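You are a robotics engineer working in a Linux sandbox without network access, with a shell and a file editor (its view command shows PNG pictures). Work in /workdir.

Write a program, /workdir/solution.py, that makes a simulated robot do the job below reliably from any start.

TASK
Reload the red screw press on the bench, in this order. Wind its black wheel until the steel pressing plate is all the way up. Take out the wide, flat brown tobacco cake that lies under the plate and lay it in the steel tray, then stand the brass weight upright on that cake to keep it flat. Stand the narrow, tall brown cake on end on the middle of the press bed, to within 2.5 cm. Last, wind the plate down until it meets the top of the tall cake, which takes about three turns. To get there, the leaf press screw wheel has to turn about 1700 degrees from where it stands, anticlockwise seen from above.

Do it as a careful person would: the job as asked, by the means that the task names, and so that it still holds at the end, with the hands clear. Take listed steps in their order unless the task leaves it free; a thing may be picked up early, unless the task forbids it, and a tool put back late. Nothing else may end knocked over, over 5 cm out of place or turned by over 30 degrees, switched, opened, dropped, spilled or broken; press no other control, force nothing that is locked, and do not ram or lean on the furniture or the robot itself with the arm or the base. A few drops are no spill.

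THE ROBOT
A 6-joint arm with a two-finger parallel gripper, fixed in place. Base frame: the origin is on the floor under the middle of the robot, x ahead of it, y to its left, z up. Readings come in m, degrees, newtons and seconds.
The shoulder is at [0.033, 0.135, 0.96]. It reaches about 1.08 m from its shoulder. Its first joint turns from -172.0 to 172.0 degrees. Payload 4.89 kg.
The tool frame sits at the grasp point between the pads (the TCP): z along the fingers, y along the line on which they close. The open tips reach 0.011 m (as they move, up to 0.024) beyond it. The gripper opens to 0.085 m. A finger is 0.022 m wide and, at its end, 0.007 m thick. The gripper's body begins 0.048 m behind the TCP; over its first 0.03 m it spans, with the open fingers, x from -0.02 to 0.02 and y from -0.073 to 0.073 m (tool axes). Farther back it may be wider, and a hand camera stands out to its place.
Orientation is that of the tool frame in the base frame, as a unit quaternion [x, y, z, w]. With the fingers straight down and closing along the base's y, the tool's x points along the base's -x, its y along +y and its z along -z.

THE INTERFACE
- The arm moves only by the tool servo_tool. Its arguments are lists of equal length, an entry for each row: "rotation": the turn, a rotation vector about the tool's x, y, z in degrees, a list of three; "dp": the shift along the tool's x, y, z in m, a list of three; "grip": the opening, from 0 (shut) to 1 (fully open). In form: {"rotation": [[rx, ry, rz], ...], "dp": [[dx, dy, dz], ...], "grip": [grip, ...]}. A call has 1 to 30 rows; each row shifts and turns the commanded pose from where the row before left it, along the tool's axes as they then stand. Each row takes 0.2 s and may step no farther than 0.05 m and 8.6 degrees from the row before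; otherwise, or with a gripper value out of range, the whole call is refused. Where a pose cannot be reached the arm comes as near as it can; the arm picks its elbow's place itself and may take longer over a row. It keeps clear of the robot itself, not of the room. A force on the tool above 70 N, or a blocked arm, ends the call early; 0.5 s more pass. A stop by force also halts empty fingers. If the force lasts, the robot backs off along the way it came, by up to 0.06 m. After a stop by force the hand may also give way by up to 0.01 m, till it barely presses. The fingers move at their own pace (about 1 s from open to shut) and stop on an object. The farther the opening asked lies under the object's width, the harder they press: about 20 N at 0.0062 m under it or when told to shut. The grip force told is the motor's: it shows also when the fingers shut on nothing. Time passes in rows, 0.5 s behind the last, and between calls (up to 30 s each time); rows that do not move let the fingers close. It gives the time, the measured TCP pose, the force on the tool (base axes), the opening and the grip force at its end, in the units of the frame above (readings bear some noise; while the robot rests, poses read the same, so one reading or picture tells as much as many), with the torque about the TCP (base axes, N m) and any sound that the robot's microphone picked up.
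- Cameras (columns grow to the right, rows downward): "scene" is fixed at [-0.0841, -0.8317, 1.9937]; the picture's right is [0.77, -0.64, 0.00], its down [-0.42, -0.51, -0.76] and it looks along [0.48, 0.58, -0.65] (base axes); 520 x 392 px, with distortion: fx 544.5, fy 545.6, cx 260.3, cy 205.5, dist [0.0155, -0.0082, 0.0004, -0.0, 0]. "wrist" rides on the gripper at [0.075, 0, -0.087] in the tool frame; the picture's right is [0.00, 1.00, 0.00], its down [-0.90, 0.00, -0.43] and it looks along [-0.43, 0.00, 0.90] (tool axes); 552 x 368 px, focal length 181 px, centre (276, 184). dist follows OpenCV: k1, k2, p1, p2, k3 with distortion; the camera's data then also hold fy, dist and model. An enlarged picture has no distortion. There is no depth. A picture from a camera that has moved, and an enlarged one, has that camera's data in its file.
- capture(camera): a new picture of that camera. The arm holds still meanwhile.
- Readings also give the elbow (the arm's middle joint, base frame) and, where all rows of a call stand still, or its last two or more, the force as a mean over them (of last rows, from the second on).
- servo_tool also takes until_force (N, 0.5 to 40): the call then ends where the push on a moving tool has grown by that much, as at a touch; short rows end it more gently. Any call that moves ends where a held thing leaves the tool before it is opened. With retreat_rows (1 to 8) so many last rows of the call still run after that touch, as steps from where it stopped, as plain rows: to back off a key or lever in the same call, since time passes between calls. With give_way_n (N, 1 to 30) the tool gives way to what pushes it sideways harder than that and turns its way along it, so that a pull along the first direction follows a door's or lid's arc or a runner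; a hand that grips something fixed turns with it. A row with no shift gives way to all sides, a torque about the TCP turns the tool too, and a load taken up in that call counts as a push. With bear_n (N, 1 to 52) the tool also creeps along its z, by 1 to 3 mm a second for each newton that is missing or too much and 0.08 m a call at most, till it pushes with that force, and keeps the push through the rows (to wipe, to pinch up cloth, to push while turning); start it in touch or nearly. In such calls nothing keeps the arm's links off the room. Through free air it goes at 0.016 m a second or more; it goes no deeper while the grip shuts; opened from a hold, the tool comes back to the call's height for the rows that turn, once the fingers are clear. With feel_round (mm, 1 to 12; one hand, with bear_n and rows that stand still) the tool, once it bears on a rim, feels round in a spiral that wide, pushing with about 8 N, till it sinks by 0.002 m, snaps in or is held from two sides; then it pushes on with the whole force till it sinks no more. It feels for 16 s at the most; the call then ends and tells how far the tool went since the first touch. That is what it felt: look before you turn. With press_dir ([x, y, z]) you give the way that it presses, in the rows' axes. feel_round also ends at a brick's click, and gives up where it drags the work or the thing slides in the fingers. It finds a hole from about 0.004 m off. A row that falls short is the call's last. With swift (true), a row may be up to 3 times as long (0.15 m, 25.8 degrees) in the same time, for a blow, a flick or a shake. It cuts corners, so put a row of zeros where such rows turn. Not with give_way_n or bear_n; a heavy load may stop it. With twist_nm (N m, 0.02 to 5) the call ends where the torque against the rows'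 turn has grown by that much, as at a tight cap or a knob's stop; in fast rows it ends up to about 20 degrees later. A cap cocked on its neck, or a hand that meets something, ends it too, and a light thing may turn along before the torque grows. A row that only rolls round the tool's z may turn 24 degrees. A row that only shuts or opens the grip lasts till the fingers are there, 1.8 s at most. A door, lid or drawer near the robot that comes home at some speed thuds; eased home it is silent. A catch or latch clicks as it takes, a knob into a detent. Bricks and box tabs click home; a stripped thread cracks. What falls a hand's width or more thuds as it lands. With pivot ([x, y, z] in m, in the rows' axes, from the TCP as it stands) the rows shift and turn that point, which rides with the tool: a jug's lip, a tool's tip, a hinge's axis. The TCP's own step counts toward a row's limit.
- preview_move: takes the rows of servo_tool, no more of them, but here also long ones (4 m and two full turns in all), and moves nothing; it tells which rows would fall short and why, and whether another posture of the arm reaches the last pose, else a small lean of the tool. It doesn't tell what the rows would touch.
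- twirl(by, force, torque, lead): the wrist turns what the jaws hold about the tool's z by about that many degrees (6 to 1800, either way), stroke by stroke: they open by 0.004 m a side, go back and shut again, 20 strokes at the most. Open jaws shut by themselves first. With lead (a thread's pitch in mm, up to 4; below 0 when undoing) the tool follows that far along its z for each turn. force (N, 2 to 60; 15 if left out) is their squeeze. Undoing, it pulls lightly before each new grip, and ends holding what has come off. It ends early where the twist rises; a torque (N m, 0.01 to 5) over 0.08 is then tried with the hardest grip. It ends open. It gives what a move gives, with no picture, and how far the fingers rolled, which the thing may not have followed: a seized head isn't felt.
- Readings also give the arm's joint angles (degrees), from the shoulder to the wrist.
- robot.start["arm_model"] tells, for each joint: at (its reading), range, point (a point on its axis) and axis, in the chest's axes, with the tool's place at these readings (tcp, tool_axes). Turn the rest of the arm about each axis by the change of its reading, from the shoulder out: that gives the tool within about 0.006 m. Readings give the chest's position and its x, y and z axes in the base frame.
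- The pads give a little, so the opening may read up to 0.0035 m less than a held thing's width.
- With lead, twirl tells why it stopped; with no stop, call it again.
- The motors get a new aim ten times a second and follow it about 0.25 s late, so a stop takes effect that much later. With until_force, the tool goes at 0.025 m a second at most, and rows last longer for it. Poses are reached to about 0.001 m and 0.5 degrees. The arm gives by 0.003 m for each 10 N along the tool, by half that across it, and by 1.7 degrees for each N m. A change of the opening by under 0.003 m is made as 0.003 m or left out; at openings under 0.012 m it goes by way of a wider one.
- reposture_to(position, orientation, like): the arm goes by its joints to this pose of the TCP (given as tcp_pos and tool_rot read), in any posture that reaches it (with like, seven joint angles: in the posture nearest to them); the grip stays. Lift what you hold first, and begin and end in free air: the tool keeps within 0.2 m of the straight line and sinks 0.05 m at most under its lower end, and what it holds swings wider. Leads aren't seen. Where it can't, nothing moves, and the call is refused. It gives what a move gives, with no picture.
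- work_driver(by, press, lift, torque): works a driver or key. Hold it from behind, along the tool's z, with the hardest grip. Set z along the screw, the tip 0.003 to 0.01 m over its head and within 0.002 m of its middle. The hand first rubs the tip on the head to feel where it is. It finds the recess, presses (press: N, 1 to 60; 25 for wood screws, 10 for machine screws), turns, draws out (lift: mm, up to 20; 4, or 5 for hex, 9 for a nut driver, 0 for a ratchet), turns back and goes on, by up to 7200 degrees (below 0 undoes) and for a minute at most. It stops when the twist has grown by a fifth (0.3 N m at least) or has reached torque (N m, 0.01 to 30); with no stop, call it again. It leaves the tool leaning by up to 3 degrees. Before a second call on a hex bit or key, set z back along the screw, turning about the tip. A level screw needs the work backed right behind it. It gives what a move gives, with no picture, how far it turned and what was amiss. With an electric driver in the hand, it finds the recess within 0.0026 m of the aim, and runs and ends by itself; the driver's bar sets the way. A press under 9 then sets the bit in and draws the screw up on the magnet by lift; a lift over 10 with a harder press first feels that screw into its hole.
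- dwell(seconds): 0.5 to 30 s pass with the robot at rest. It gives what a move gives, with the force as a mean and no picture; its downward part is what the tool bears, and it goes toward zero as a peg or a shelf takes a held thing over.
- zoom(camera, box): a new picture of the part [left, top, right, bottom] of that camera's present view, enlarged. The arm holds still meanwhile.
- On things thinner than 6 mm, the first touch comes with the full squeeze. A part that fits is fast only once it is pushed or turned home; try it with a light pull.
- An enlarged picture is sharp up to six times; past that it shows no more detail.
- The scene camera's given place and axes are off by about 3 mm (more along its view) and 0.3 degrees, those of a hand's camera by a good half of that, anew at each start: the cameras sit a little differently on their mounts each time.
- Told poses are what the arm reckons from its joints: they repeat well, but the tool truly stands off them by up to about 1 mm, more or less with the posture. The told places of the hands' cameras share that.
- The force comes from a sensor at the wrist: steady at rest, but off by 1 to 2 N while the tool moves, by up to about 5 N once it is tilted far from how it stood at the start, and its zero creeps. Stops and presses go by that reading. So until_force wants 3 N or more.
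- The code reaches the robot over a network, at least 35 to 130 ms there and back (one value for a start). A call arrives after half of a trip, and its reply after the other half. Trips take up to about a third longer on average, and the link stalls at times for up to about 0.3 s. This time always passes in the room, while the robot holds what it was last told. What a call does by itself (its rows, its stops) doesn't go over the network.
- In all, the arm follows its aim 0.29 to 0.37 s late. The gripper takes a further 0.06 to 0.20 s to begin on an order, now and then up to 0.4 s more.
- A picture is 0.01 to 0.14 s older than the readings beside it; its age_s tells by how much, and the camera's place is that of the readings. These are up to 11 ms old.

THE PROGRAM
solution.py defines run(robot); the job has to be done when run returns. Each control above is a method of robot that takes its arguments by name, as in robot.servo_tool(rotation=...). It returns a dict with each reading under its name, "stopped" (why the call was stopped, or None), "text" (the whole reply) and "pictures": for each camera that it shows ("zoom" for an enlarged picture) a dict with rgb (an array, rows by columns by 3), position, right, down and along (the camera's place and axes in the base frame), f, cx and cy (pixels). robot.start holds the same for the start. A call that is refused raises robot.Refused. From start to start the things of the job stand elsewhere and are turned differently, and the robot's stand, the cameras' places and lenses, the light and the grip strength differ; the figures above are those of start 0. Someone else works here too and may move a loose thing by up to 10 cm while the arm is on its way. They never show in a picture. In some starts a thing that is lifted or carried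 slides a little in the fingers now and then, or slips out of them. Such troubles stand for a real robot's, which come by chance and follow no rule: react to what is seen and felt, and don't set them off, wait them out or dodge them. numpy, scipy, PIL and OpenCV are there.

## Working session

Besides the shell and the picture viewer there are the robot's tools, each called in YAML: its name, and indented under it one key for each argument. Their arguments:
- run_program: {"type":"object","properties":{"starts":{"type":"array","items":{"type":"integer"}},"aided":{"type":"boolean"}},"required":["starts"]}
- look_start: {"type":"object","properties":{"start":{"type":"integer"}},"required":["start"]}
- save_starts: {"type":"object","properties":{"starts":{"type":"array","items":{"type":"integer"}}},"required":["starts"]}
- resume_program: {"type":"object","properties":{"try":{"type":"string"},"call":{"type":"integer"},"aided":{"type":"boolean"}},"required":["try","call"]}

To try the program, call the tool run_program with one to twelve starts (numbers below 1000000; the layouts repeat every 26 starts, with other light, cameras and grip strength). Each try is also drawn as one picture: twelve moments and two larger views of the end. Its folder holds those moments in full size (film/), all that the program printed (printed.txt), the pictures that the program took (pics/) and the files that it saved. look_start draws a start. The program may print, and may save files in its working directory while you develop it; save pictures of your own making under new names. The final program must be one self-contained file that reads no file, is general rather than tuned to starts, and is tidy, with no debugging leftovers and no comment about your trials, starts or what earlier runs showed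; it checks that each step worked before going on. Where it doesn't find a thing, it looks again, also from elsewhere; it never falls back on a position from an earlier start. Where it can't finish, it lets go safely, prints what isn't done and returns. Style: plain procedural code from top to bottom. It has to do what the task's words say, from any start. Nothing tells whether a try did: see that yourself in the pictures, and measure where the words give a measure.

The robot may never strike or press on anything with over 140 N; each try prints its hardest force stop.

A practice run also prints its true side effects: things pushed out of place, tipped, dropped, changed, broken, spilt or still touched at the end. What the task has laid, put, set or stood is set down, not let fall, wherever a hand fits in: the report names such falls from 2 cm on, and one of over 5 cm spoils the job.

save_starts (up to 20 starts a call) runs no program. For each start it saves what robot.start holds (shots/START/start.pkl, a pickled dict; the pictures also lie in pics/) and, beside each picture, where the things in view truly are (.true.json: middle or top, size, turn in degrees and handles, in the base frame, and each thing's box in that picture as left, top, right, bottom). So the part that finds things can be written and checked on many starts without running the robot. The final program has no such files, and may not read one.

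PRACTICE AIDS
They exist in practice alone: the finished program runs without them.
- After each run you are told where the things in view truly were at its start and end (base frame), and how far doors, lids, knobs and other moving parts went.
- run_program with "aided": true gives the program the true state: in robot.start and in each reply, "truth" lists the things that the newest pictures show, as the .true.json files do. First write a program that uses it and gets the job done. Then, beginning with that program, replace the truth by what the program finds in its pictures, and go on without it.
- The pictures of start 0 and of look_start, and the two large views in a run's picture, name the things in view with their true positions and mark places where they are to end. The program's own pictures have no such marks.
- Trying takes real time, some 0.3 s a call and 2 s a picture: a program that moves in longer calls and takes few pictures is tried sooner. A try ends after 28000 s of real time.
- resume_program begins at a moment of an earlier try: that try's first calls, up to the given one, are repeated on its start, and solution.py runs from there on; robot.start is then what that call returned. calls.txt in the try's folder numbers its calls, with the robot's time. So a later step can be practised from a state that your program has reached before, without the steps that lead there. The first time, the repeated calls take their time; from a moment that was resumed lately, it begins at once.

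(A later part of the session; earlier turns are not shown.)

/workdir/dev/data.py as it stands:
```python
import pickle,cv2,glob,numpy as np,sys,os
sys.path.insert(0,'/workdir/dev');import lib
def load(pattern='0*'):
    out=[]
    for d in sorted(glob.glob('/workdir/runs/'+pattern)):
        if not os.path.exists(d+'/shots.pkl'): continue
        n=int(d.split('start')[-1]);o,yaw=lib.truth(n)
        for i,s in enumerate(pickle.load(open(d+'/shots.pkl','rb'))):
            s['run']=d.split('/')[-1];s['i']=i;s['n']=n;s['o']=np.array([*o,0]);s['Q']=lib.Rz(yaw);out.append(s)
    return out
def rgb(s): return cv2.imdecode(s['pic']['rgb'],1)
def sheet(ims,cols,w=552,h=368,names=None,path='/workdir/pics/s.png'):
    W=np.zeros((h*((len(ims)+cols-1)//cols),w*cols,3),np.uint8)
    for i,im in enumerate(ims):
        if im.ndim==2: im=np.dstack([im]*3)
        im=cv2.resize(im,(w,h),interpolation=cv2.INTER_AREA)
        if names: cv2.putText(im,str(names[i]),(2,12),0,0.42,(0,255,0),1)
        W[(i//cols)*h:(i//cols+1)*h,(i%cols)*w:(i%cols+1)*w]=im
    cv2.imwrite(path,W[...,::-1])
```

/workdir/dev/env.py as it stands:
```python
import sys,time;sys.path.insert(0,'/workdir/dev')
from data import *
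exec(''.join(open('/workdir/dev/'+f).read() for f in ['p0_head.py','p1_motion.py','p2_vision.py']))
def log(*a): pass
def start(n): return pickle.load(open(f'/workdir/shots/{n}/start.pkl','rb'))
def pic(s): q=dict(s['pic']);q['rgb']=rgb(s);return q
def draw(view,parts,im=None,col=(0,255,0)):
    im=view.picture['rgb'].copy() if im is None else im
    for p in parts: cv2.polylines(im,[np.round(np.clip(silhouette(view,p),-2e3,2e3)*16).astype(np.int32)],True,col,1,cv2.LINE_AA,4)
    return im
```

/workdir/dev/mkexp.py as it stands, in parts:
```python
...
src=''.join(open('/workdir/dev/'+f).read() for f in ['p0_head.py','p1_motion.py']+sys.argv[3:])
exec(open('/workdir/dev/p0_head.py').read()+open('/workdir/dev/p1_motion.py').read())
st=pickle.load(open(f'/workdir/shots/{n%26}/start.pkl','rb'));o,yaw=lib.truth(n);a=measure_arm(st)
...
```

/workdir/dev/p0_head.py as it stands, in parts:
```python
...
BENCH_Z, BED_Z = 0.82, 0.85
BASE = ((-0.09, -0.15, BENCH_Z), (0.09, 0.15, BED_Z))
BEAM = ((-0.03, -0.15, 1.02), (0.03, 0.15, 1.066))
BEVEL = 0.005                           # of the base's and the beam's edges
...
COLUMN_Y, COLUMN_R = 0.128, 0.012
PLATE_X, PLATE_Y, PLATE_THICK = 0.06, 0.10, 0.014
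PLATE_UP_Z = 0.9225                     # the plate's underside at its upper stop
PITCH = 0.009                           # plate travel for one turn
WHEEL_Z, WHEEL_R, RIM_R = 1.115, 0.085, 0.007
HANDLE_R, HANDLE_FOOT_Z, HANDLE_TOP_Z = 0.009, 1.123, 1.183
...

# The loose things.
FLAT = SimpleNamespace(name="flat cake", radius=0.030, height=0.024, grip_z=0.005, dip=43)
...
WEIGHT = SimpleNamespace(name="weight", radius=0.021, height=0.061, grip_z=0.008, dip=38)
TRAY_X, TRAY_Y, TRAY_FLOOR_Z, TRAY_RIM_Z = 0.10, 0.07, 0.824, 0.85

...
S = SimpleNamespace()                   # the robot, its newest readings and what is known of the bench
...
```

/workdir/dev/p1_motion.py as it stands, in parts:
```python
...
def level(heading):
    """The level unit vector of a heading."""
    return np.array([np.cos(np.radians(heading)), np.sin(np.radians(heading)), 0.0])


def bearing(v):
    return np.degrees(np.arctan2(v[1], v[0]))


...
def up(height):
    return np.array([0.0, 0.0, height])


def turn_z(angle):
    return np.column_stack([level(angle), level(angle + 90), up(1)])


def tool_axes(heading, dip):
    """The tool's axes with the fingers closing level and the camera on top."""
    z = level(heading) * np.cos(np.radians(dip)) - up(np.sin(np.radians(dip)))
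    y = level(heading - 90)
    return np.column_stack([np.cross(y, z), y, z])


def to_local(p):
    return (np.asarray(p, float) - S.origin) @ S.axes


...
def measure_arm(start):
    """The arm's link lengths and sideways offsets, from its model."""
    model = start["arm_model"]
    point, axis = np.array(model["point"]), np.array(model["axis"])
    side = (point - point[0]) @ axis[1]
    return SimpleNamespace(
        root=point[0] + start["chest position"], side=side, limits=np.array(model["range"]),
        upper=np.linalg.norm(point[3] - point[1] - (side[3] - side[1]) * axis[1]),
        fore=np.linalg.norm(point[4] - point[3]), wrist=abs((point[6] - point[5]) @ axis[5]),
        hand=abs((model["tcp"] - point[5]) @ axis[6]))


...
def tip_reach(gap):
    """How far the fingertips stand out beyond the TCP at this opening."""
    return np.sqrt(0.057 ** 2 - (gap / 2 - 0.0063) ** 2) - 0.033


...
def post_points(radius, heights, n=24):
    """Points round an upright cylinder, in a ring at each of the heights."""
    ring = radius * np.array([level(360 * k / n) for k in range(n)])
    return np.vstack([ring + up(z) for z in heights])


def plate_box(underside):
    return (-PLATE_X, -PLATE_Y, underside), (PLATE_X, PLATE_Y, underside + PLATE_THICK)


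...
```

View /workdir/pics/s.png

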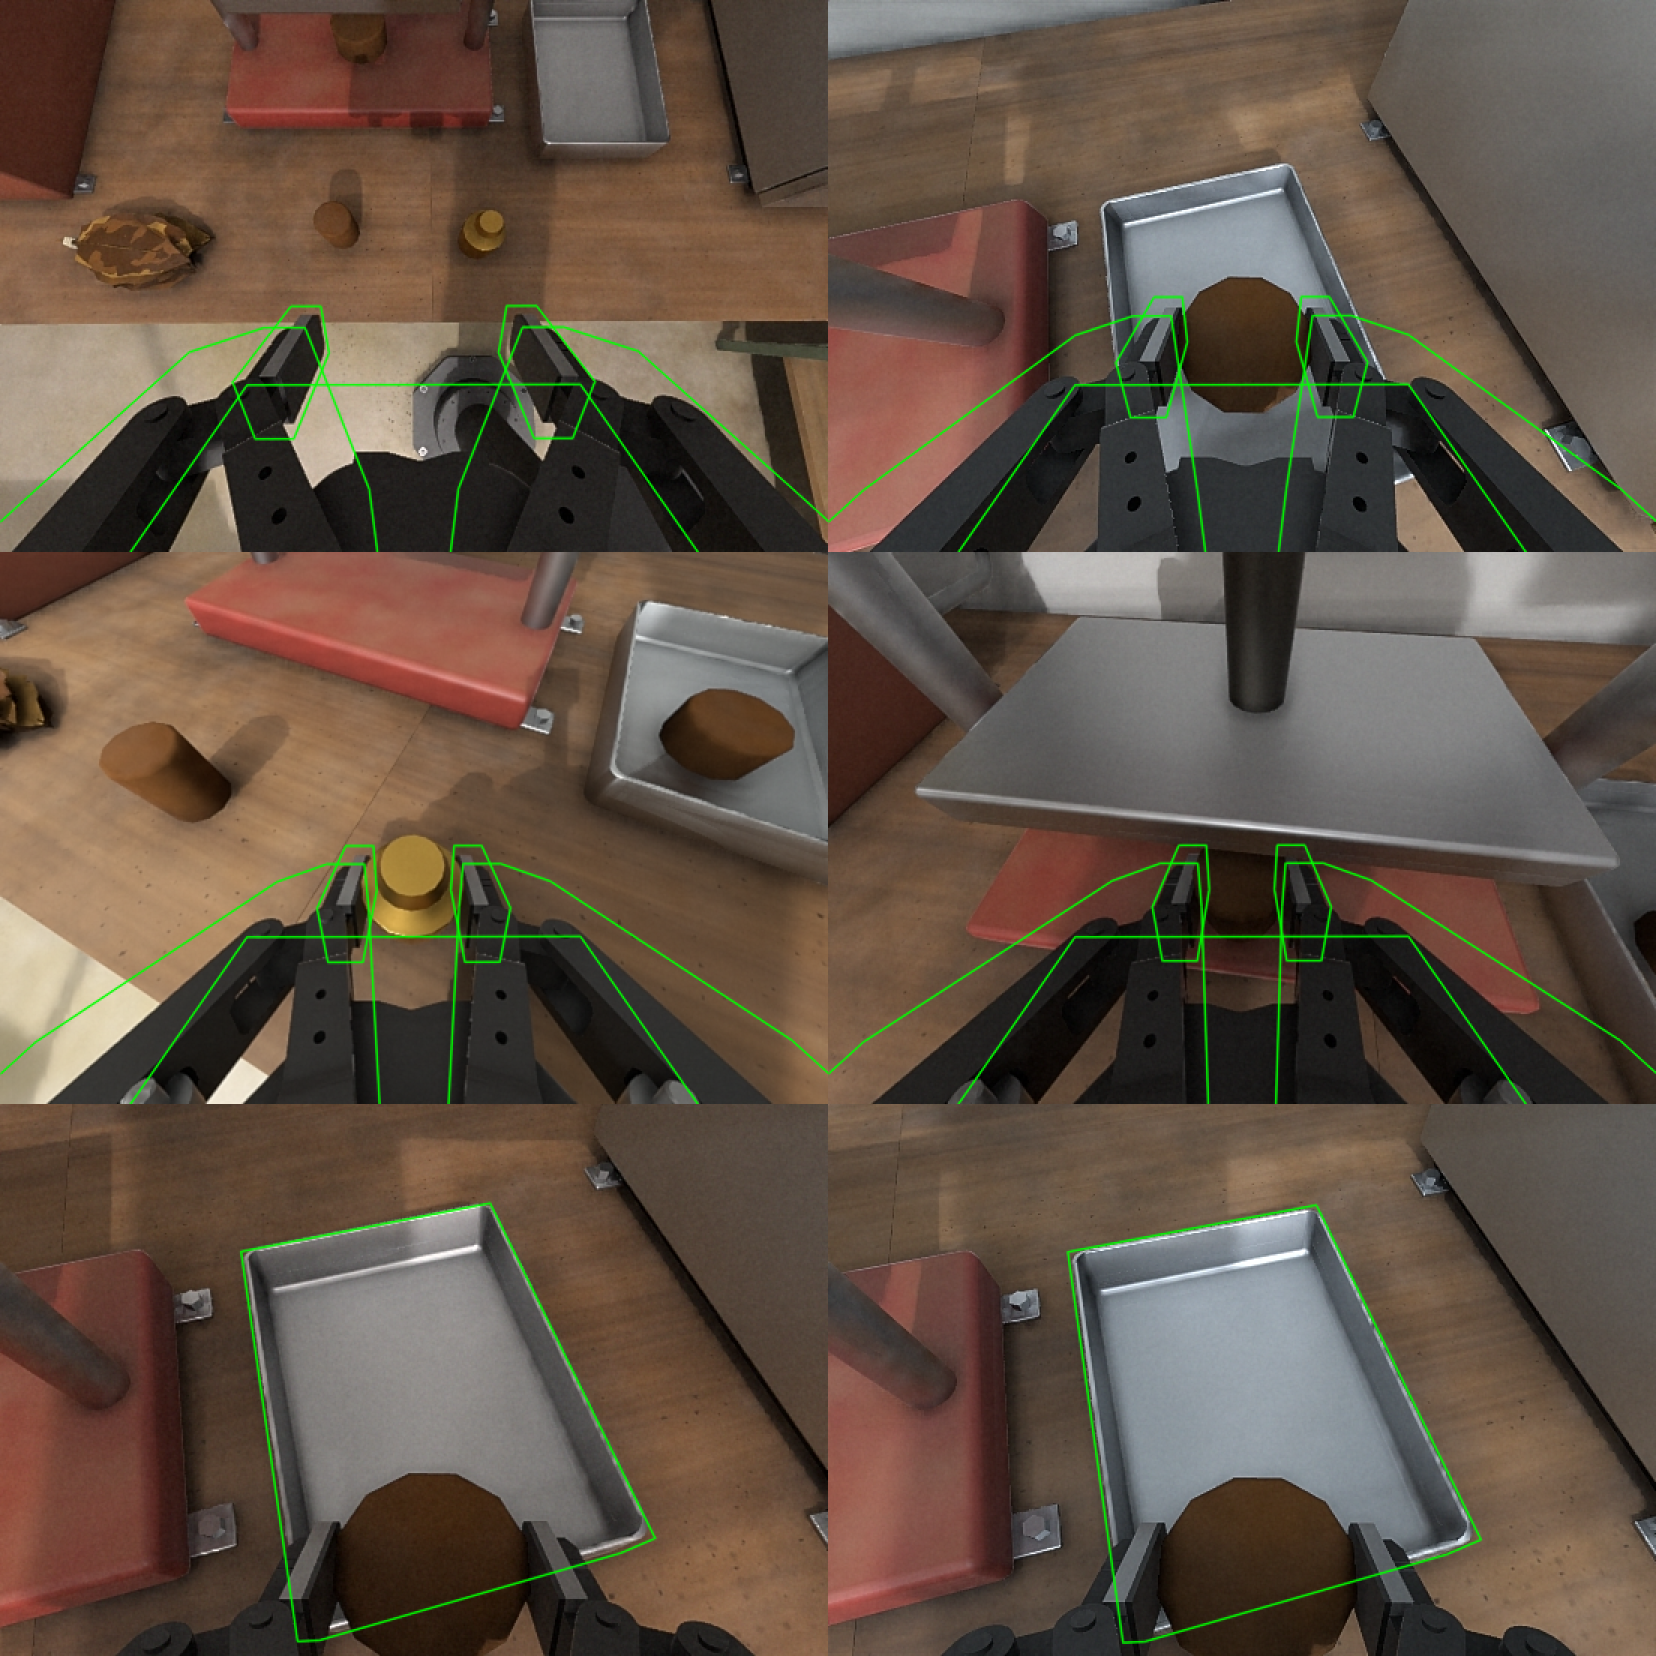

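```bash
cd /workdir; python3 - <<'E'
import re
h=open('dev/p0_head.py').read()
a=h.index('# The loose things.');b=h.index('TRAY_X, TRAY_Y')
h=h[:a]+'''# The loose things. Each is a stack of cylinders (radius, bottom, top) and shows best in one colour map.
FLAT = SimpleNamespace(name="flat cake", radius=0.030, height=0.024, stack=[(0.0295, 0, 0.024)],
                       colour="yellow", grip_z=0.005, dip=43)
TALL = SimpleNamespace(name="tall cake", radius=0.019, height=0.045, stack=[(0.0187, 0, 0.045)],
                       colour="yellow", grip_z=0.007, dip=33)
WEIGHT = SimpleNamespace(name="weight", radius=0.021, height=0.061, stack=[(0.0207, 0, 0.04), (0.0125, 0.04, 0.061)],
                         colour="brass", grip_z=0.008, dip=38)
'''+h[b:]
open('dev/p0_head.py','w').write(h)
E
cat > dev/p2_vision.py <<'E'
# ---------------------------------------------------------------- pictures

def view_of(picture):
    """A picture as maps of colour that shadows hardly change, with a mask of what is hidden in it."""
    r, g, b = np.log(cv2.GaussianBlur(picture["rgb"].astype(np.float32), (0, 0), 1.0) + 4).transpose(2, 0, 1)
    red = r + b - 2 * g
    neutral = np.abs(red) < 0.2
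    if neutral.any():
        red -= np.median(red[neutral])
    return SimpleNamespace(picture=picture, red=red, yellow=g - b, brass=np.maximum(-red, 0.15), steel=b - r,
                           hidden=np.zeros(red.shape, np.float32))


def project(view, points):
    """The pixels at which points appear, and how many pixels a metre spans there."""
    picture = view.picture
    axes = np.column_stack([picture["right"], picture["down"], picture["along"]])
    seen = (np.asarray(points) @ S.axes.T + S.origin - picture["position"]) @ axes
    scale = picture["f"] / np.maximum(seen[..., 2], 0.005)
    return seen[..., :2] * scale[..., None] + [picture["cx"] - 0.5, picture["cy"] - 0.5], scale


def sample(image, pixels, outside=0.0):
    columns, rows = np.moveaxis(pixels, -1, 0)
    return map_coordinates(image, [rows, columns], order=1, cval=outside)


def silhouette(view, points):
    """The corners, in order, of the convex shape that points make in the picture."""
    return cv2.convexHull(project(view, points)[0].astype(np.float32))[:, 0]


def hide(view, parts):
    """Masks what these convex parts cover."""
    for points in parts:
        corners = np.clip(silhouette(view, points), -20000, 20000)
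        cv2.fillConvexPoly(view.hidden, np.round(corners).astype(np.int32), 1.0)


def box_points(box, bevel=0.0):
    """The corners of a box with bevelled edges."""
    middle, half = np.add(*box) / 2, np.subtract(box[1], box[0]) / 2
    signs = np.array([(x, y, z) for x in (-1, 1) for y in (-1, 1) for z in (-1, 1)])
    return np.vstack([middle + signs * (half - bevel * (1 - axis)) for axis in np.eye(3)])


def placed(points, pose):
    """Points of something that stands at pose (x, y, yaw)."""
    return points @ turn_z(pose[2]).T + [pose[0], pose[1], 0]


def hand_parts(p, R, gap):
    """The palm, fingers and links as the hand's camera sees them."""
    half, tip = gap / 2, tip_reach(gap)
    finger = box_points(((-0.013, half - 0.002, tip - 0.04), (0.013, half + 0.011, tip + 0.002)))
    link = np.vstack([box_points(((-0.016, half - 0.002, tip - 0.05), (0.016, half + 0.028, tip - 0.043))),
                      box_points(((-0.02, 0.006, -0.07), (0.02, 0.068, -0.062)))])
    parts = [part * [1, side, 1] for part in (finger, link) for side in (-1, 1)]
    return [p + part @ R.T for part in parts + [box_points(((-0.03, -0.04, -0.075), (0.024, 0.04, -0.053)))]]


def plate_part(margin=0.002):
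    low, high = plate_box(S.plate_z)
    return box_points((np.subtract(low, margin), np.add(high, margin)))


def column_parts():
    return [post_points(COLUMN_R + 0.002, (BED_Z, BEAM[0][2]), 8) + [0, y, 0] for y in (-COLUMN_Y, COLUMN_Y)]


def edge_steps(view, image, parts, band):
    """How much `image` falls from `band` inside to `band` outside the outline of these convex parts.

    Gives the steps where the outline is in sight, and how much of it that is.
    """
    shapes = [silhouette(view, points) for points in parts]
    reach = max(1.3, band * project(view, parts[0][0])[1])
    spots, normals = [], []
    for corners in shapes:
        sides = np.roll(corners, -1, axis=0) - corners
        lengths = np.linalg.norm(sides, axis=1) + 1e-6
        ends = np.cumsum(lengths)
        along = (np.arange(64) + 0.5) / 64 * ends[-1]
        k = np.searchsorted(ends, along)
        spot = corners[k] + sides[k] * (1 - (ends[k] - along) / lengths[k])[:, None]
        free = np.ones(len(spot), bool)
        for other in shapes:
            if other is not corners:
                side, to = np.roll(other, -1, axis=0) - other, spot[:, None] - other
                free &= np.any(side[:, 0] * to[..., 1] < side[:, 1] * to[..., 0], axis=1)
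        spots.append(spot[free])
        normals.append((sides[k, ::-1] * [1, -1] / lengths[k, None])[free])
    pixels = np.vstack(spots) + np.multiply.outer(reach * np.array([-1, -0.5, 0.5, 1]), np.vstack(normals))
    in_sight = sample(view.hidden, pixels, 1.0).max(axis=0) < 0.1
    return (np.array([0.5, 0.5, -0.5, -0.5]) @ sample(image, pixels))[in_sight], in_sight.mean()


def outline_score(view, image, parts, band, full):
    """From 0 to 1: how much of the outline shows a step of the size `full`."""
    steps, in_sight = edge_steps(view, image, parts, band)
    return np.tanh(steps / full).mean() * min(1, in_sight / 0.3) if in_sight else 0.0


def fit_outline(view, image, parts_at, guess, units, full, bands):
    """Adjusts `guess` until the outline lies on the picture's edges. `units` are the changes that shift it by 1 m."""
    for band in bands:
        simplex = np.vstack([guess, guess + np.diag(units) * band])
        guess = minimize(lambda x: -outline_score(view, image, parts_at(x), band, full), guess, method="Nelder-Mead",
                         options=dict(initial_simplex=simplex, maxfev=20 * len(guess), xatol=2e-4, fatol=1e-3)).x
    return guess


def edge_share(view, image, parts, least):
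    """The share of the outline in sight that shows a step of at least this size."""
    steps, in_sight = edge_steps(view, image, parts, 0.0025)
    return np.mean(steps > least) if in_sight > 0.12 else 0.0


# ---------------------------------------------------------------- seeing the press

def fit_press(view, guess, bands):
    """The press's pose (x, y, yaw) from the outline of its red base and beam, and the share of it that fits."""
    def parts_at(pose):
        return [placed(box_points(box, BEVEL), pose) for box in (BASE, BEAM)]

    pose = fit_outline(view, view.red, parts_at, np.array(guess, float), [1, 1, 400], 0.4, bands)
    return pose, edge_share(view, view.red, parts_at(pose), 0.12)


def search_press(view):
    """Searches all the room in the arm's reach for the press. Returns its pose and the share that fits."""
    along = np.linspace(-0.135, 0.135, 9)
    red = [(x, y, z) for y in along for x, z in ((-0.09, 0.835), (-0.075, BED_Z), (-0.03, 1.04), (0, 1.066))]
    plain = [(x, y, z) for y in along for x, z in ((-0.115, BENCH_Z), (0.055, 1.09))]
    plain += [(x, y, z) for y in (-0.18, 0.18) for x, z in ((-0.07, 0.835), (0, 0.835), (0, 1.035), (0, 1.055))]
    plain += [(x, y, S.plate_z + PLATE_THICK) for x in (-0.04, 0) for y in (-0.07, -0.03, 0.03, 0.07)]
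    points = np.array(red + plain)
    weights = np.r_[np.full(len(red), 1 / len(red)), np.full(len(plain), -1 / len(plain))]
    redness = cv2.GaussianBlur(np.clip(view.red, 0, 0.3), (0, 0), 1.5)
    root, found = to_local(S.arm.root), []
    for heading in np.arange(-120, 121, 1.2):
        places = root[:2] + np.outer(np.arange(0.45, 1.05, 0.015), level(heading)[:2])
        for yaw in heading + np.arange(-48, 49, 8):
            pixels = project(view, placed(points, (0, 0, yaw)) + np.c_[places, 0 * places[:, 0]][:, None])[0]
            scores = sample(redness, pixels) @ weights
            found.append((scores.max(), *places[scores.argmax()], yaw))
    fits = [fit_press(view, pose[1:], (0.016, 0.008, 0.004)) for pose in sorted(found)[-5:]]
    return max(fits, key=lambda fit: fit[1])


def handle_bearing(view):
    """The angle at which the bright red handle stands on the wheel, or None."""
    def parts_at(angle):
        return [WHEEL_R * level(angle[0]) + post_points(HANDLE_R, (HANDLE_FOOT_Z, HANDLE_TOP_Z))]

    bright = np.maximum(view.red, 0.55)
    guess = max(np.arange(0.0, 360, 3)[:, None], key=lambda a: outline_score(view, bright, parts_at(a), 0.005, 0.5))
    angle = fit_outline(view, bright, parts_at, guess, [670], 0.5, (0.004, 0.002))
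    return angle[0] if edge_share(view, bright, parts_at(angle), 0.1) > 0.5 else None


def plate_height(view):
    """The height of the plate's underside, from its edge against the red bed, or None."""
    heights = np.arange(BED_Z + 0.015, PLATE_UP_Z + 0.012, 0.0005)
    edge = np.array([[(-PLATE_X, y, z) for y in np.linspace(-0.085, 0.085, 18)] for z in heights])
    above, below = (sample(view.red, project(view, edge + up(by))[0]) for by in (0.001, -0.001))
    steps = (below - above).mean(axis=1)
    return heights[steps.argmax()] if steps.max() > 0.1 else None


# ---------------------------------------------------------------- seeing the tray and the loose things

def tray_walls():
    """The tray's walls, of which those toward the camera hide what lies behind them."""
    corners = [(-TRAY_X, -TRAY_Y), (TRAY_X, -TRAY_Y), (TRAY_X, TRAY_Y), (-TRAY_X, TRAY_Y)]
    return [placed(np.array([(*corner, z) for corner in pair for z in (BENCH_Z, TRAY_RIM_Z + 0.003)]), S.tray)
            for pair in zip(corners, corners[1:] + corners[:1])]


def search_tray(view):
    """The tray's pose (x, y, yaw), or None."""
    def parts_at(pose):
        return [placed(box_points(((-TRAY_X, -TRAY_Y, TRAY_RIM_Z - 0.002), (TRAY_X, TRAY_Y, TRAY_RIM_Z))), pose)]

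    border = [(x, y) for x in (-1, -0.5, 0, 0.5, 1) for y in (-1, -0.5, 0, 0.5, 1) if max(abs(x), abs(y)) == 1]
    places = np.array([(x, y, TRAY_RIM_Z) for x in np.arange(-0.24, 0.16, 0.012) for y in np.arange(-0.4, 0.3, 0.012)
                       if abs(x) > 0.14 or abs(y) > 0.2])
    found = []
    for yaw in range(-90, 90, 10):
        inner, outer = (project(view, places[:, None] + placed(
            np.c_[border, np.zeros(len(border))] * [TRAY_X + by, TRAY_Y + by, 0], (0, 0, yaw)))[0] for by in (-0.015, 0.015))
        in_sight = np.maximum(sample(view.hidden, inner, 1.0), sample(view.hidden, outer, 1.0)) < 0.1
        scores = (np.tanh((sample(view.steel, inner) - sample(view.steel, outer)) / 0.3) * in_sight).sum(axis=1)
        found.append((scores.max(), *places[scores.argmax(), :2], yaw))
    fits = [fit_outline(view, view.steel, parts_at, np.array(pose[1:]), [1, 1, 500], 0.4, (0.012, 0.006, 0.003))
            for pose in sorted(found)[-2:]]
    share, pose = max(((edge_share(view, view.steel, parts_at(pose), 0.1), pose) for pose in fits), key=lambda fit: fit[0])
    log("tray", share, pose)
    return np.r_[pose[:2], (pose[2] + 90) % 180 - 90] if share > 0.55 else None


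def ground(thing, places):
    """The height of what a thing would stand on at these places (x, y)."""
    heights = np.where(np.all(np.abs(places) < BASE[1][:2], axis=-1), BED_Z, BENCH_Z)
    if S.tray is not None:
        in_tray = np.all(np.abs((places - S.tray[:2]) @ turn_z(S.tray[2])[:2, :2]) < [TRAY_X, TRAY_Y], axis=-1)
        heights = np.where(in_tray, TRAY_FLOOR_Z, heights)
    cake = S.foot.get(FLAT.name)
    if thing is WEIGHT and cake is not None:
        heights = np.where(np.linalg.norm(places - cake[:2], axis=-1) < FLAT.radius, cake[2] + FLAT.height, heights)
    return heights


def thing_parts(thing, foot, lie=None):
    """The convex parts of a thing that stands on `foot`, or lies there with its top toward the heading `lie`."""
    parts = [post_points(radius, (bottom, top), 16) for radius, bottom, top in thing.stack]
    if lie is None:
        return [foot + part for part in parts]
    return [foot + up(thing.radius) + (part - up(thing.stack[0][2] / 2)) @ tool_axes(lie, 0).T for part in parts]


def likely_places(view, thing, near, within):
    """The few places at which the picture is most like the thing standing there."""
    places = np.stack(np.meshgrid(np.arange(-0.33, 0.2, 0.006), np.arange(-0.44, 0.33, 0.006)), -1).reshape(-1, 2)
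    places = places[np.linalg.norm(places - near[:2], axis=1) < within]
    feet = np.c_[places, ground(thing, places)]
    spokes = post_points(1, [0], 16)
    far_side = ((feet - to_local(view.picture["position"])) @ spokes.T > 0)[..., None]
    rim = feet[:, None] + thing.radius * spokes + far_side * up(thing.stack[0][2])
    outward = 0.007 * spokes + (far_side - 0.5) * up(0.006)
    inner, outer = (project(view, rim + side * outward)[0] for side in (-1, 1))
    image = getattr(view, thing.colour)
    in_sight = np.maximum(sample(view.hidden, inner, 1.0), sample(view.hidden, outer, 1.0)) < 0.1
    steps = np.tanh((sample(image, inner) - sample(image, outer)) / 0.2)
    scores = (steps * in_sight).sum(axis=1) / (in_sight.sum(axis=1) + 3)
    best = []
    while len(best) < 4 and scores.max(initial=0) > 0.25:
        best.append(feet[scores.argmax()])
        scores[np.linalg.norm(feet - best[-1], axis=1) < 0.022] = 0
    return best


def sight(view, thing, near, within):
    """Looks for a thing within some distance of a place. Returns the share of its outline that fits and its foot."""
    image, found = getattr(view, thing.colour), [(0.0, None)]
    for guess in likely_places(view, thing, near, within):
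        def parts_at(place):
            return thing_parts(thing, np.r_[place, guess[2]])

        foot = np.r_[fit_outline(view, image, parts_at, guess[:2], [1, 1], 0.3, (0.005, 0.002)), guess[2]]
        pixels = project(view, foot + post_points(0.6 * thing.radius, (0.3 * thing.height, thing.height)))[0]
        redness = sample(view.red, pixels)[sample(view.hidden, pixels, 1.0) < 0.1]
        found.append((edge_share(view, image, parts_at(foot[:2]), 0.07), foot, np.median(redness) if len(redness) else 0, edge_steps(view, image, parts_at(foot[:2]), 0.0025)[1], outline_score(view, image, parts_at(foot[:2]), 0.002, 0.3)))
    return sorted(found, key=lambda fit: -fit[0])
E
cat >> dev/env.py <<'E'
_st=start(0);_w=_st['pictures']['wrist'];_Rt=Rotation.from_quat(_st['tool_rot']).as_matrix();CAM=_Rt.T@np.column_stack([_w['right'],_w['down'],_w['along']]);OFF=(_w['position']-_st['tcp_pos'])@_Rt
def setup(s,A):
    """puts S into the true state of a shot; returns the masked view"""
    S.origin,S.axes=s['o'],s['Q'];T=s['truth']
    w=[q for q in A if q['run']==s['run'] and q['cam']=='wrist' and q['label']==s['label'] and abs(q['i']-s['i'])<=0]
    p=s['pic']
    # tool pose: from the zoom's camera, whose axes are those of the wrist camera
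    R=np.column_stack([p['right'],p['down'],p['along']])@CAM.T
    tp,tR=to_local(p['position']-R@OFF),S.axes.T@R
    S.plate_z=PLATE_UP_Z-T['leaf press screw wheel']['now']/360*PITCH
    S.foot={}
    for t in (FLAT,TALL,WEIGHT):
        if t.name in T: q=to_local(T[t.name]['centre']);q[2]=T[t.name]['foot_top_z'][0];S.foot[t.name]=q
    t=T.get('traytop');S.tray=None if t is None else np.r_[to_local(t["top"])[:2], (t["yaw"] - bearing(S.axes[:, 0]) + 90) % 180 - 90]
    v=view_of(pic(s));hide(v,hand_parts(tp,tR,s['gap']));v.tool=tp,tR
    return v
E
cat > /tmp/t9.py <<'E'
exec(open('/workdir/dev/env.py').read())
A=load('00[89]*');ims=[];names=[]
for s in A:
    w=s['label'].split(' ',1)
    if w[0] in('at','near','find'): things=[t for t in (FLAT,TALL,WEIGHT) if t.name==w[1]]
    elif s['label']=='survey' : things=[FLAT,TALL,WEIGHT]
    elif s['label'] in('plate',): things=[FLAT]
    elif s['label'] in('loaded','end'): things=[TALL]
    else: continue
    for th in things:
        v=setup(s,A);hide(v,[plate_part()]+column_parts())
        cam=to_local(v.picture['position'])
        hide(v,[W for W in tray_walls() if (W.mean(0)[:2]-S.tray[:2])@(cam-W.mean(0))[:2]>0])
        if th is not WEIGHT: hide(v,[S.foot['weight']+post_points(r+0.003,(a,b+0.003)) for r,a,b in WEIGHT.stack])
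        t0=time.time();f=sight(v,th,S.foot[th.name],1.0);dt=time.time()-t0
        good=[x for x in f if x[1] is not None and np.linalg.norm(x[1]-S.foot[th.name])<0.012];bad=[x for x in f if x[1] is not None and np.linalg.norm(x[1]-S.foot[th.name])>=0.012]
        print(s['n'],s['i'],s['label'][:7].ljust(7),th.name[:4],'G',*['%.2f r%.2f v%.2f s%.2f %s'%(x[0],x[2],x[3],x[4],((x[1]-S.foot[th.name])*1000).round(1)) for x in good[:1]],'B',*['%.2f r%.2f v%.2f s%.2f %s'%(x[0],x[2],x[3],x[4],x[1].round(2)) for x in bad[:1]],'%.1f'%dt)
E
python3 /tmp/t9.py > /tmp/o9.txt; head -70 /tmp/o9.txt
```

```text
20 4 survey  flat G B 0.44 r-0.08 v1.00 s0.18 [-0.23  0.26  0.82] 0.4
20 4 survey  tall G 0.97 r-0.06 v1.00 s0.37 [-1.1 -1.3  0. ] B 0.50 r-0.13 v1.00 s0.24 [-0.23  0.19  0.82] 0.3
20 4 survey  weig G 0.88 r-0.49 v0.75 s0.47 [ 0.1 -2.3  0. ] B 0.3
20 5 survey  flat G B 0.48 r-0.09 v1.00 s0.17 [-0.23  0.26  0.82] 0.3
20 5 survey  tall G 1.00 r-0.07 v1.00 s0.39 [-1.  -1.3  0. ] B 0.52 r-0.13 v1.00 s0.23 [-0.23  0.19  0.82] 0.3
20 5 survey  weig G 0.90 r-0.50 v0.75 s0.47 [ 0.2 -2.1  0. ] B 0.22 r-0.08 v1.00 s0.09 [-0.23  0.2   0.82] 0.4
20 10 survey  flat G 1.00 r-0.08 v0.39 s0.56 [-2.4 -0.7  0. ] B 0.44 r-0.09 v1.00 s0.18 [-0.23  0.26  0.82] 0.2
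20 10 survey  tall G 1.00 r-0.07 v1.00 s0.38 [-1.1 -1.3  0. ] B 0.57 r-0.08 v0.36 s0.36 [-0.01 -0.01  0.85] 0.3
20 10 survey  weig G 0.91 r-0.50 v0.73 s0.50 [-0.5 -2.5  0. ] B 0.3
20 11 survey  flat G 1.00 r-0.09 v0.39 s0.57 [-2.5 -1.1  0. ] B 0.48 r-0.08 v1.00 s0.18 [-0.24  0.26  0.82] 0.3
20 11 survey  tall G 1.00 r-0.06 v1.00 s0.38 [-1.3 -1.4  0. ] B 0.59 r-0.10 v0.34 s0.35 [-0.01 -0.01  0.85] 0.3
20 11 survey  weig G 0.87 r-0.49 v0.73 s0.46 [ 0.1 -2.7  0. ] B 0.16 r-0.07 v1.00 s0.08 [-0.23  0.2   0.82] 0.4
20 12 plate   flat G 1.00 r-0.17 v0.64 s0.71 [ 1.6 -0.4  0. ] B 0.50 r-0.00 v0.34 s0.23 [-0.08 -0.42  0.82] 0.3
20 13 plate   flat G 1.00 r-0.16 v0.67 s0.82 [-1.  -0.2  0. ] B 0.45 r0.00 v0.17 s0.14 [ 0.07 -0.    0.85] 0.3
20 16 near fl flat G 1.00 r0.00 v0.25 s0.66 [ 0.1 -0.3  0. ] B 0.34 r-0.02 v0.50 s0.13 [ 0.13 -0.38  0.82] 0.3
20 20 near fl flat G 0.87 r-0.16 v0.72 s0.59 [0.6 0.  0. ] B 0.58 r-0.26 v0.30 s0.17 [-0.02 -0.01  0.85] 0.3
20 25 survey  flat G 0.66 r-0.12 v1.00 s0.42 [-5.1  4.1  0. ] B 0.45 r-0.09 v1.00 s0.18 [-0.23  0.26  0.82] 0.3
20 25 survey  tall G 0.98 r-0.07 v1.00 s0.38 [-1.1 -1.7  0. ] B 0.53 r-0.10 v1.00 s0.35 [-0.06 -0.25  0.82] 0.2
20 25 survey  weig G 0.87 r-0.49 v0.73 s0.49 [-0.2 -2.7  0. ] B 0.55 r-0.37 v0.56 s0.27 [-0.22 -0.15  0.82] 0.3
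20 26 survey  flat G 0.73 r-0.11 v1.00 s0.42 [-4.9  3.7  0. ] B 0.45 r-0.08 v1.00 s0.17 [-0.23  0.26  0.82] 0.3
20 26 survey  tall G 1.00 r-0.07 v1.00 s0.39 [-1.2 -1.9  0. ] B 0.52 r-0.13 v1.00 s0.22 [-0.23  0.19  0.82] 0.3
20 26 survey  weig G 0.87 r-0.48 v0.73 s0.47 [ 0.2 -3.2  0. ] B 0.16 r-0.07 v1.00 s0.08 [-0.23  0.2   0.82] 0.3
20 29 near we weig G 0.61 r-0.49 v1.00 s0.34 [-4.2 -1.8  0. ] B 0.18 r-0.07 v0.58 s0.06 [-0.22  0.21  0.82] 0.3
20 38 near ta tall G 0.67 r-0.07 v1.00 s0.41 [-0.4  0.2  0. ] B 0.41 r-0.10 v1.00 s0.17 [-0.23  0.19  0.82] 0.3
20 42 near ta tall G 0.72 r-0.12 v1.00 s0.56 [-0.2  0.3  0. ] B 0.69 r-0.18 v0.25 s0.47 [-0.06 -0.26  0.82] 0.2
0 5 survey  flat G 1.00 r-0.07 v0.56 s0.56 [ 2.2 -2.2  0. ] B 0.44 r-0.09 v1.00 s0.18 [-0.24  0.26  0.82] 0.1
0 5 survey  tall G 1.00 r-0.06 v1.00 s0.37 [ 0.4 -2.9  0. ] B 0.61 r-0.09 v0.52 s0.30 [-0.01 -0.01  0.85] 0.1
0 5 survey  weig G 0.69 r-0.48 v1.00 s0.37 [-0.9 -0.4  0. ] B 0.1
0 6 plate   flat G 1.00 r-0.12 v0.70 s0.80 [ 1.4 -2.8  0. ] B 0.53 r0.00 v0.27 s0.15 [-0.13  0.03  0.82] 0.1
0 7 survey  flat G 1.00 r-0.08 v0.56 s0.56 [ 1.7 -2.1  0. ] B 0.45 r-0.09 v1.00 s0.19 [-0.24  0.25  0.82] 0.1
0 7 survey  tall G 1.00 r-0.06 v1.00 s0.37 [ 0.1 -2.7  0. ] B 0.61 r-0.09 v0.52 s0.32 [-0.01 -0.01  0.85] 0.1
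0 7 survey  weig G 0.68 r-0.47 v1.00 s0.35 [-1.6 -0.   0. ] B 0.1
0 8 at flat flat G 1.00 r-0.17 v0.44 s0.89 [ 0.5 -2.3  0. ] B 0.1
0 9 near fl flat G B 0.43 r-0.01 v0.22 s0.12 [ 0.14 -0.38  0.82] 0.1
0 10 find fl flat G B 0.1
1 5 survey  flat G 1.00 r-0.09 v0.56 s0.58 [ 0.9 -1.8  0. ] B 0.45 r-0.07 v1.00 s0.18 [-0.24  0.26  0.82] 0.1
1 5 survey  tall G 1.00 r-0.07 v1.00 s0.40 [-0.1 -1.4  0. ] B 0.62 r-0.07 v0.53 s0.30 [-0.01  0.01  0.85] 0.1
1 5 survey  weig G 0.68 r-0.47 v1.00 s0.35 [-1.9  0.3  0. ] B 0.1
1 6 plate   flat G 1.00 r-0.15 v0.72 s0.81 [ 0.  -1.1  0. ] B 0.52 r0.00 v0.33 s0.18 [ 0.12 -0.01  0.82] 0.1
1 7 survey  flat G 1.00 r-0.07 v0.58 s0.57 [ 1.2 -1.6  0. ] B 0.41 r-0.08 v1.00 s0.18 [-0.24  0.26  0.82] 0.1
1 7 survey  tall G 1.00 r-0.07 v1.00 s0.40 [ 0.2 -1.5  0. ] B 0.65 r-0.07 v0.53 s0.30 [-0.01  0.    0.85] 0.2
1 7 survey  weig G 0.67 r-0.47 v1.00 s0.34 [-1.9  0.5  0. ] B 0.1
1 8 at flat flat G 1.00 r-0.18 v0.44 s0.88 [ 0.6 -0.8  0. ] B 0.1
1 9 near fl flat G 1.00 r0.00 v0.17 s0.50 [ 0.6 -0.3  0. ] B 0.00 r-0.01 v0.30 s0.07 [ 0.15 -0.41  0.82] 0.1
1 10 find fl flat G 1.00 r-0.10 v1.00 s0.73 [-0.4 -2.1  0. ] B 0.29 r0.05 v0.27 s0.11 [0.2  0.33 0.82] 0.2
1 11 at flat flat G 1.00 r-0.12 v0.75 s0.77 [-0.  -1.7  0. ] B 0.25 r-0.18 v0.31 s0.15 [-0.01 -0.    0.85] 0.2
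1 12 near fl flat G 1.00 r-0.15 v0.69 s0.70 [ 0.7 -1.7  0. ] B 0.47 r0.00 v0.27 s0.16 [-0.02 -0.01  0.85] 0.2
1 15 find fl flat G 1.00 r-0.10 v1.00 s0.80 [-0.6 -1.3  0. ] B 0.73 r0.00 v0.17 s0.26 [ 0.13 -0.22  0.82] 0.2
1 16 survey  flat G 1.00 r-0.07 v1.00 s0.52 [-2.3 -1.3  0. ] B 0.44 r-0.08 v1.00 s0.18 [-0.24  0.26  0.82] 0.2
1 16 survey  tall G 1.00 r-0.06 v1.00 s0.39 [ 0.4 -1.4  0. ] B 0.45 r-0.08 v1.00 s0.29 [-0.07 -0.25  0.82] 0.2
1 16 survey  weig G 0.71 r-0.47 v1.00 s0.36 [-1.   0.5  0. ] B 0.1
1 17 at weig weig G 1.00 r-0.49 v1.00 s0.56 [-0.5 -0.9  0. ] B 0.26 r0.01 v0.57 s0.20 [-0.14 -0.17  0.82] 0.2
1 18 at weig weig G 0.97 r-0.51 v1.00 s0.49 [-0.4 -1.2  0. ] B 0.2
1 19 near we weig G 0.69 r-0.46 v1.00 s0.41 [-1.6 -1.4  0. ] B 0.2
1 20 at flat flat G 1.00 r-0.11 v0.69 s0.87 [-2.2 -0.6  0. ] B 0.67 r0.00 v0.23 s0.29 [ 0.14 -0.22  0.82] 0.2
1 22 find we weig G 0.63 r-0.44 v1.00 s0.42 [-1.4 -0.3  0. ] B 0.1
1 23 at weig weig G 0.60 r-0.45 v1.00 s0.41 [-2.5  0.1  0. ] B 0.1
1 24 near we weig G 0.65 r-0.47 v1.00 s0.39 [-2.7  0.3  0. ] B 0.1
1 25 at flat flat G 1.00 r-0.10 v0.70 s0.86 [-1.6 -0.6  0. ] B 0.71 r0.00 v0.22 s0.27 [ 0.14 -0.22  0.82] 0.2
1 27 find we weig G 0.60 r-0.43 v1.00 s0.41 [-3.  -0.1  0. ] B 0.73 r-0.49 v1.00 s0.44 [-0.04 -0.28  0.82] 0.2
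1 28 survey  flat G 0.97 r-0.09 v0.59 s0.62 [ 1.3 -2.9  0. ] B 0.45 r-0.08 v1.00 s0.18 [-0.24  0.26  0.82] 0.2
1 28 survey  tall G 1.00 r-0.07 v1.00 s0.40 [ 0.3 -1.7  0. ] B 0.64 r-0.09 v0.39 s0.44 [-0.05 -0.26  0.82] 0.2
1 28 survey  weig G 0.53 r-0.45 v1.00 s0.28 [-1.4  1.3  0. ] B 0.89 r-0.45 v1.00 s0.49 [-0.03 -0.29  0.82] 0.2
1 29 at tall tall G 1.00 r-0.11 v1.00 s0.57 [ 0.  -1.7  0. ] B 0.82 r0.00 v0.17 s0.37 [-0.23  0.19  0.82] 0.1
1 30 near ta tall G 1.00 r-0.09 v1.00 s0.46 [ 0.3 -1.   0. ] B 0.39 r-0.10 v1.00 s0.17 [-0.23  0.19  0.82] 0.1
1 32 find ta tall G 1.00 r-0.10 v0.86 s0.70 [ 0.7 -1.6  0. ] B 0.1
1 33 at tall tall G 1.00 r-0.13 v1.00 s0.77 [-0.1 -1.4  0. ] B 0.21 r0.02 v0.59 s0.07 [-0.12 -0.03  0.82] 0.1
1 34 near ta tall G 1.00 r-0.12 v1.00 s0.67 [ 0.4 -1.5  0. ] B 0.64 r-0.08 v0.22 s0.40 [-0.06 -0.22  0.82] 0.1
1 35 find ta tall G 1.00 r0.00 v0.28 s0.82 [ 1.3 -1.   0. ] B 0.1
1 36 loaded  tall G 1.00 r-0.14 v0.75 s0.83 [ 1.6 -1.5  0. ] B 0.50 r-0.01 v0.34 s0.19 [ 0.17 -0.1   0.82] 0.1
```

```bash
cd /workdir; cat > /tmp/t10.py <<'E'
exec(open('/workdir/dev/env.py').read())
A=load('00[89]*');ims=[]
L=[s for s in A if s['label'] in('at weight','find weight') and s['cam']=='zoom']
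for s in L[:12:2]:
    v=setup(s,A);f=S.foot['weight'];c,sc=project(v,f+up(0.03));r=int(sc*0.045);x,y=c.astype(int)
    im=cv2.resize(v.picture['rgb'],None,fx=4,fy=4,interpolation=cv2.INTER_CUBIC)
    br=cv2.resize(np.clip(-v.red*350,0,255).astype(np.uint8),None,fx=4,fy=4)
    for J in (im,np.dstack([br]*3)):
        for p in thing_parts(WEIGHT,f): cv2.polylines(J,[np.round((silhouette(v,p)+.5)*4*16-8).astype(np.int32)],True,(0,255,0),1,cv2.LINE_AA,4)
        ims.append(J[max(0,4*(y-r)):4*(y+r),max(0,4*(x-r)):4*(x+r)].copy())
sheet(ims,4,420,420)
E
python3 /tmp/t10.py
```

```text
(no output)
```

View /workdir/pics/s.png

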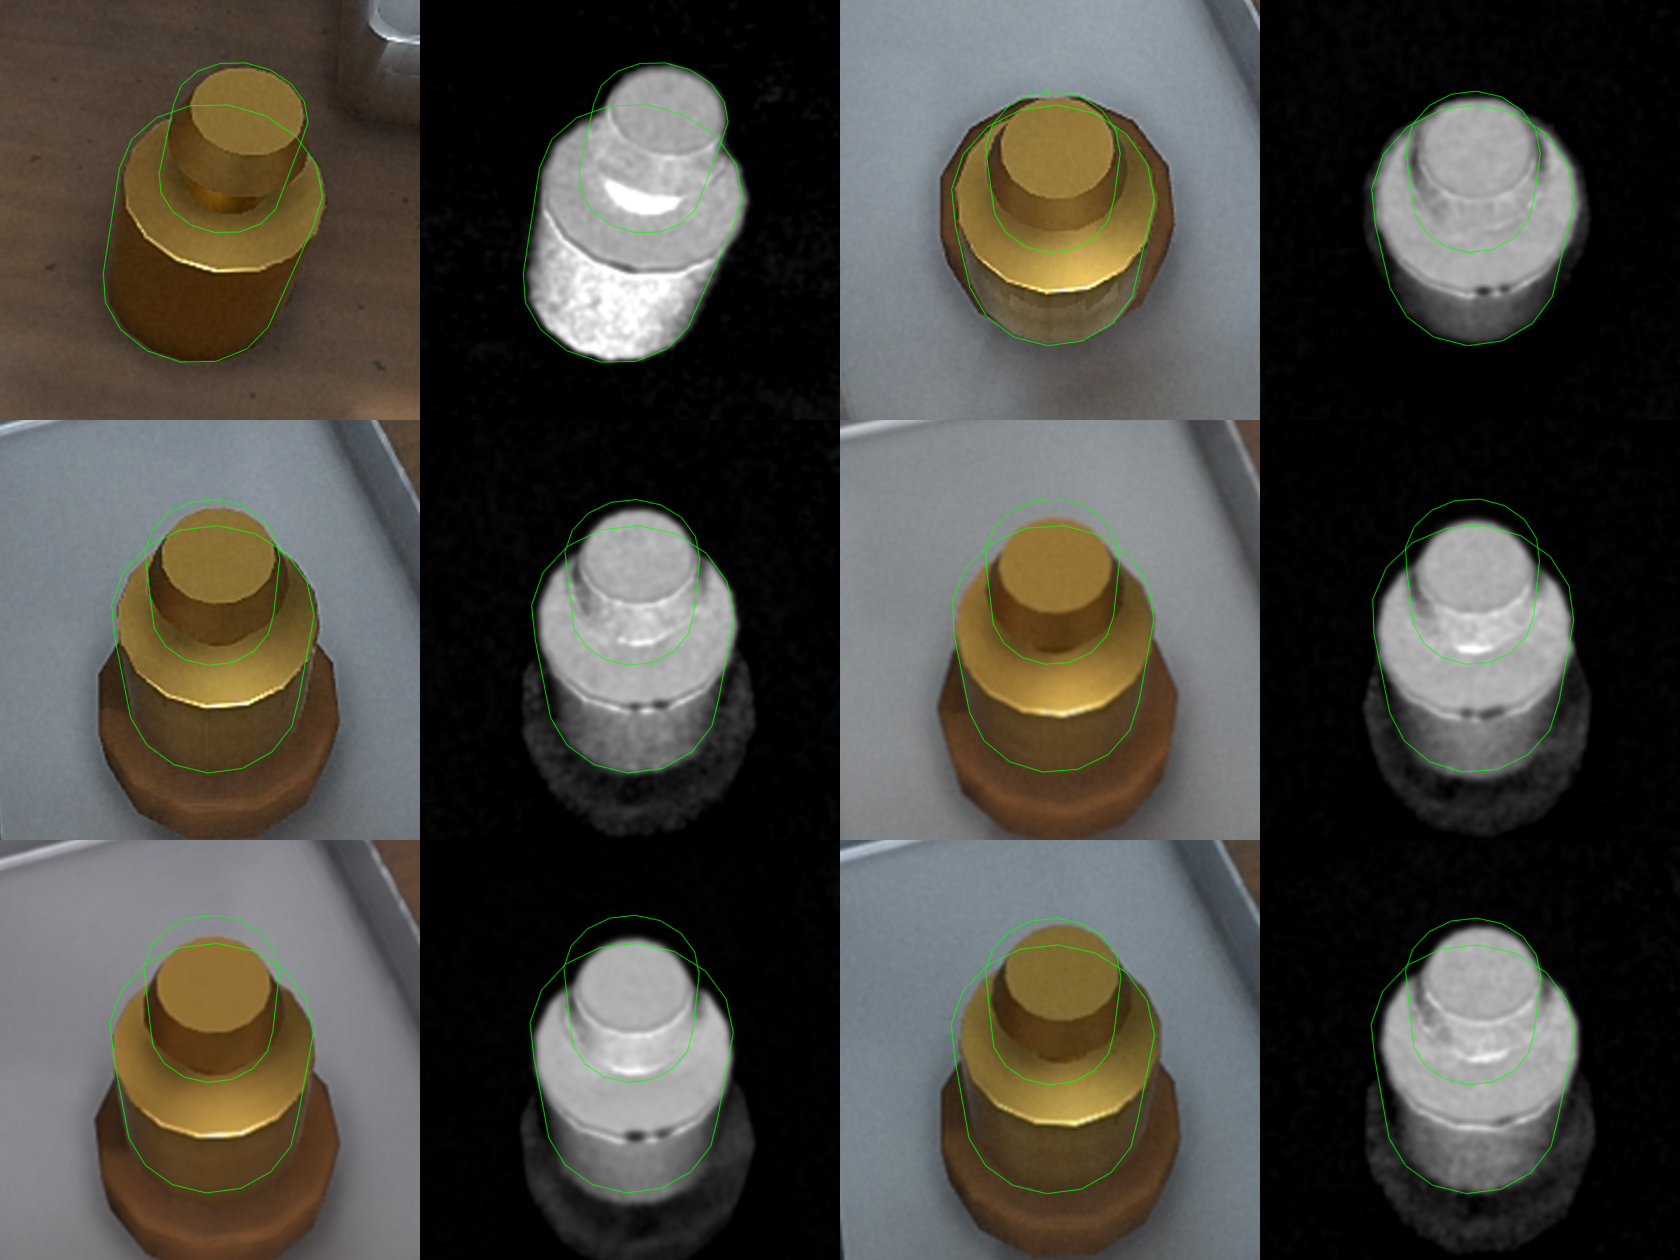

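```bash
cd /workdir; cat > /tmp/t11.py <<'E'
exec(open('/workdir/dev/env.py').read())
A=load('00[89]*');ims=[]
L=[s for s in A if s['label'] in('at weight','find weight','near weight')]
for s in L: s['v']=setup(s,A);s['f']=S.foot['weight'].copy();s['im']=np.maximum(-s['v'].red,0.08)
def parts(x,f): return [f+np.vstack([post_points(x[0],(0,x[1]),16)]),f+np.vstack([post_points(x[2],[x[3]],16),post_points(x[4],[x[5]],16)])]
x=np.array([.0205,.036,.014,.048,.011,.060])
for it in range(3):
    for s in L:
        S.origin,S.axes=s['o'],s['Q'];s['f'][:2]=fit_outline(s['v'],s['im'],lambda p:parts(x,np.r_[p,s['f'][2]]),s['f'][:2],[1,1],0.3,(0.003,0.002))
    def sc(x):
        t=0
        for s in L:
            S.origin,S.axes=s['o'],s['Q'];t-=outline_score(s['v'],s['im'],parts(x,s['f']),0.002,0.3)
        return t/len(L)
    r=minimize(sc,x,method='Nelder-Mead',options=dict(initial_simplex=np.vstack([x,x+np.eye(6)*.002]),maxfev=150));x=r.x;print(x,r.fun)
for s in L:
    setup(s,A);print(s['label'],'%.2f'%edge_share(s['v'],s['im'],parts(x,s['f']),0.07),((s['f']-S.foot['weight'])*1000).round(1))
E
python3 /tmp/t11.py
```

```text
[0.0201 0.0379 0.0033 0.0509 0.0104 0.0603] -0.6866131079609467
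[0.0201 0.038  0.0025 0.0512 0.0103 0.0605] -0.687250568558871
[0.0201 0.0381 0.0027 0.0517 0.0103 0.0606] -0.687356776491867
near weight 1.00 [-0.8 -0.2  0. ]
at weight 1.00 [ 1.1 -1.2  0. ]
at weight 1.00 [ 1.1 -1.   0. ]
near weight 1.00 [ 1.4 -1.1  0. ]
find weight 0.91 [ 1.1 -1.2  0. ]
at weight 0.98 [ 0.2 -1.1  0. ]
near weight 0.76 [ 0.2 -0.8  0. ]
find weight 0.94 [-0.5 -1.1  0. ]
at weight 1.00 [-1.3  0.2  0. ]
near weight 1.00 [-0.2 -0.1  0. ]
find weight 0.88 [-2.7  0.2  0. ]
at weight 1.00 [-2.2 -0.   0. ]
near weight 1.00 [-1.5  0.2  0. ]
find weight 0.93 [-3.2  0.6  0. ]
at weight 1.00 [ 2.6 -1.3  0. ]
near weight 1.00 [ 2.9 -0.9  0. ]
find weight 0.93 [-0.5 -1.7  0. ]
at weight 1.00 [ 0.9 -0.4  0. ]
near weight 1.00 [ 1.1 -0.3  0. ]
find weight 0.92 [ 0.3 -0.5  0. ]
at weight 1.00 [ 3.3 -0.6  0. ]
near weight 1.00 [ 3.6 -0.5  0. ]
find weight 0.96 [ 1.8 -0.9  0. ]
```

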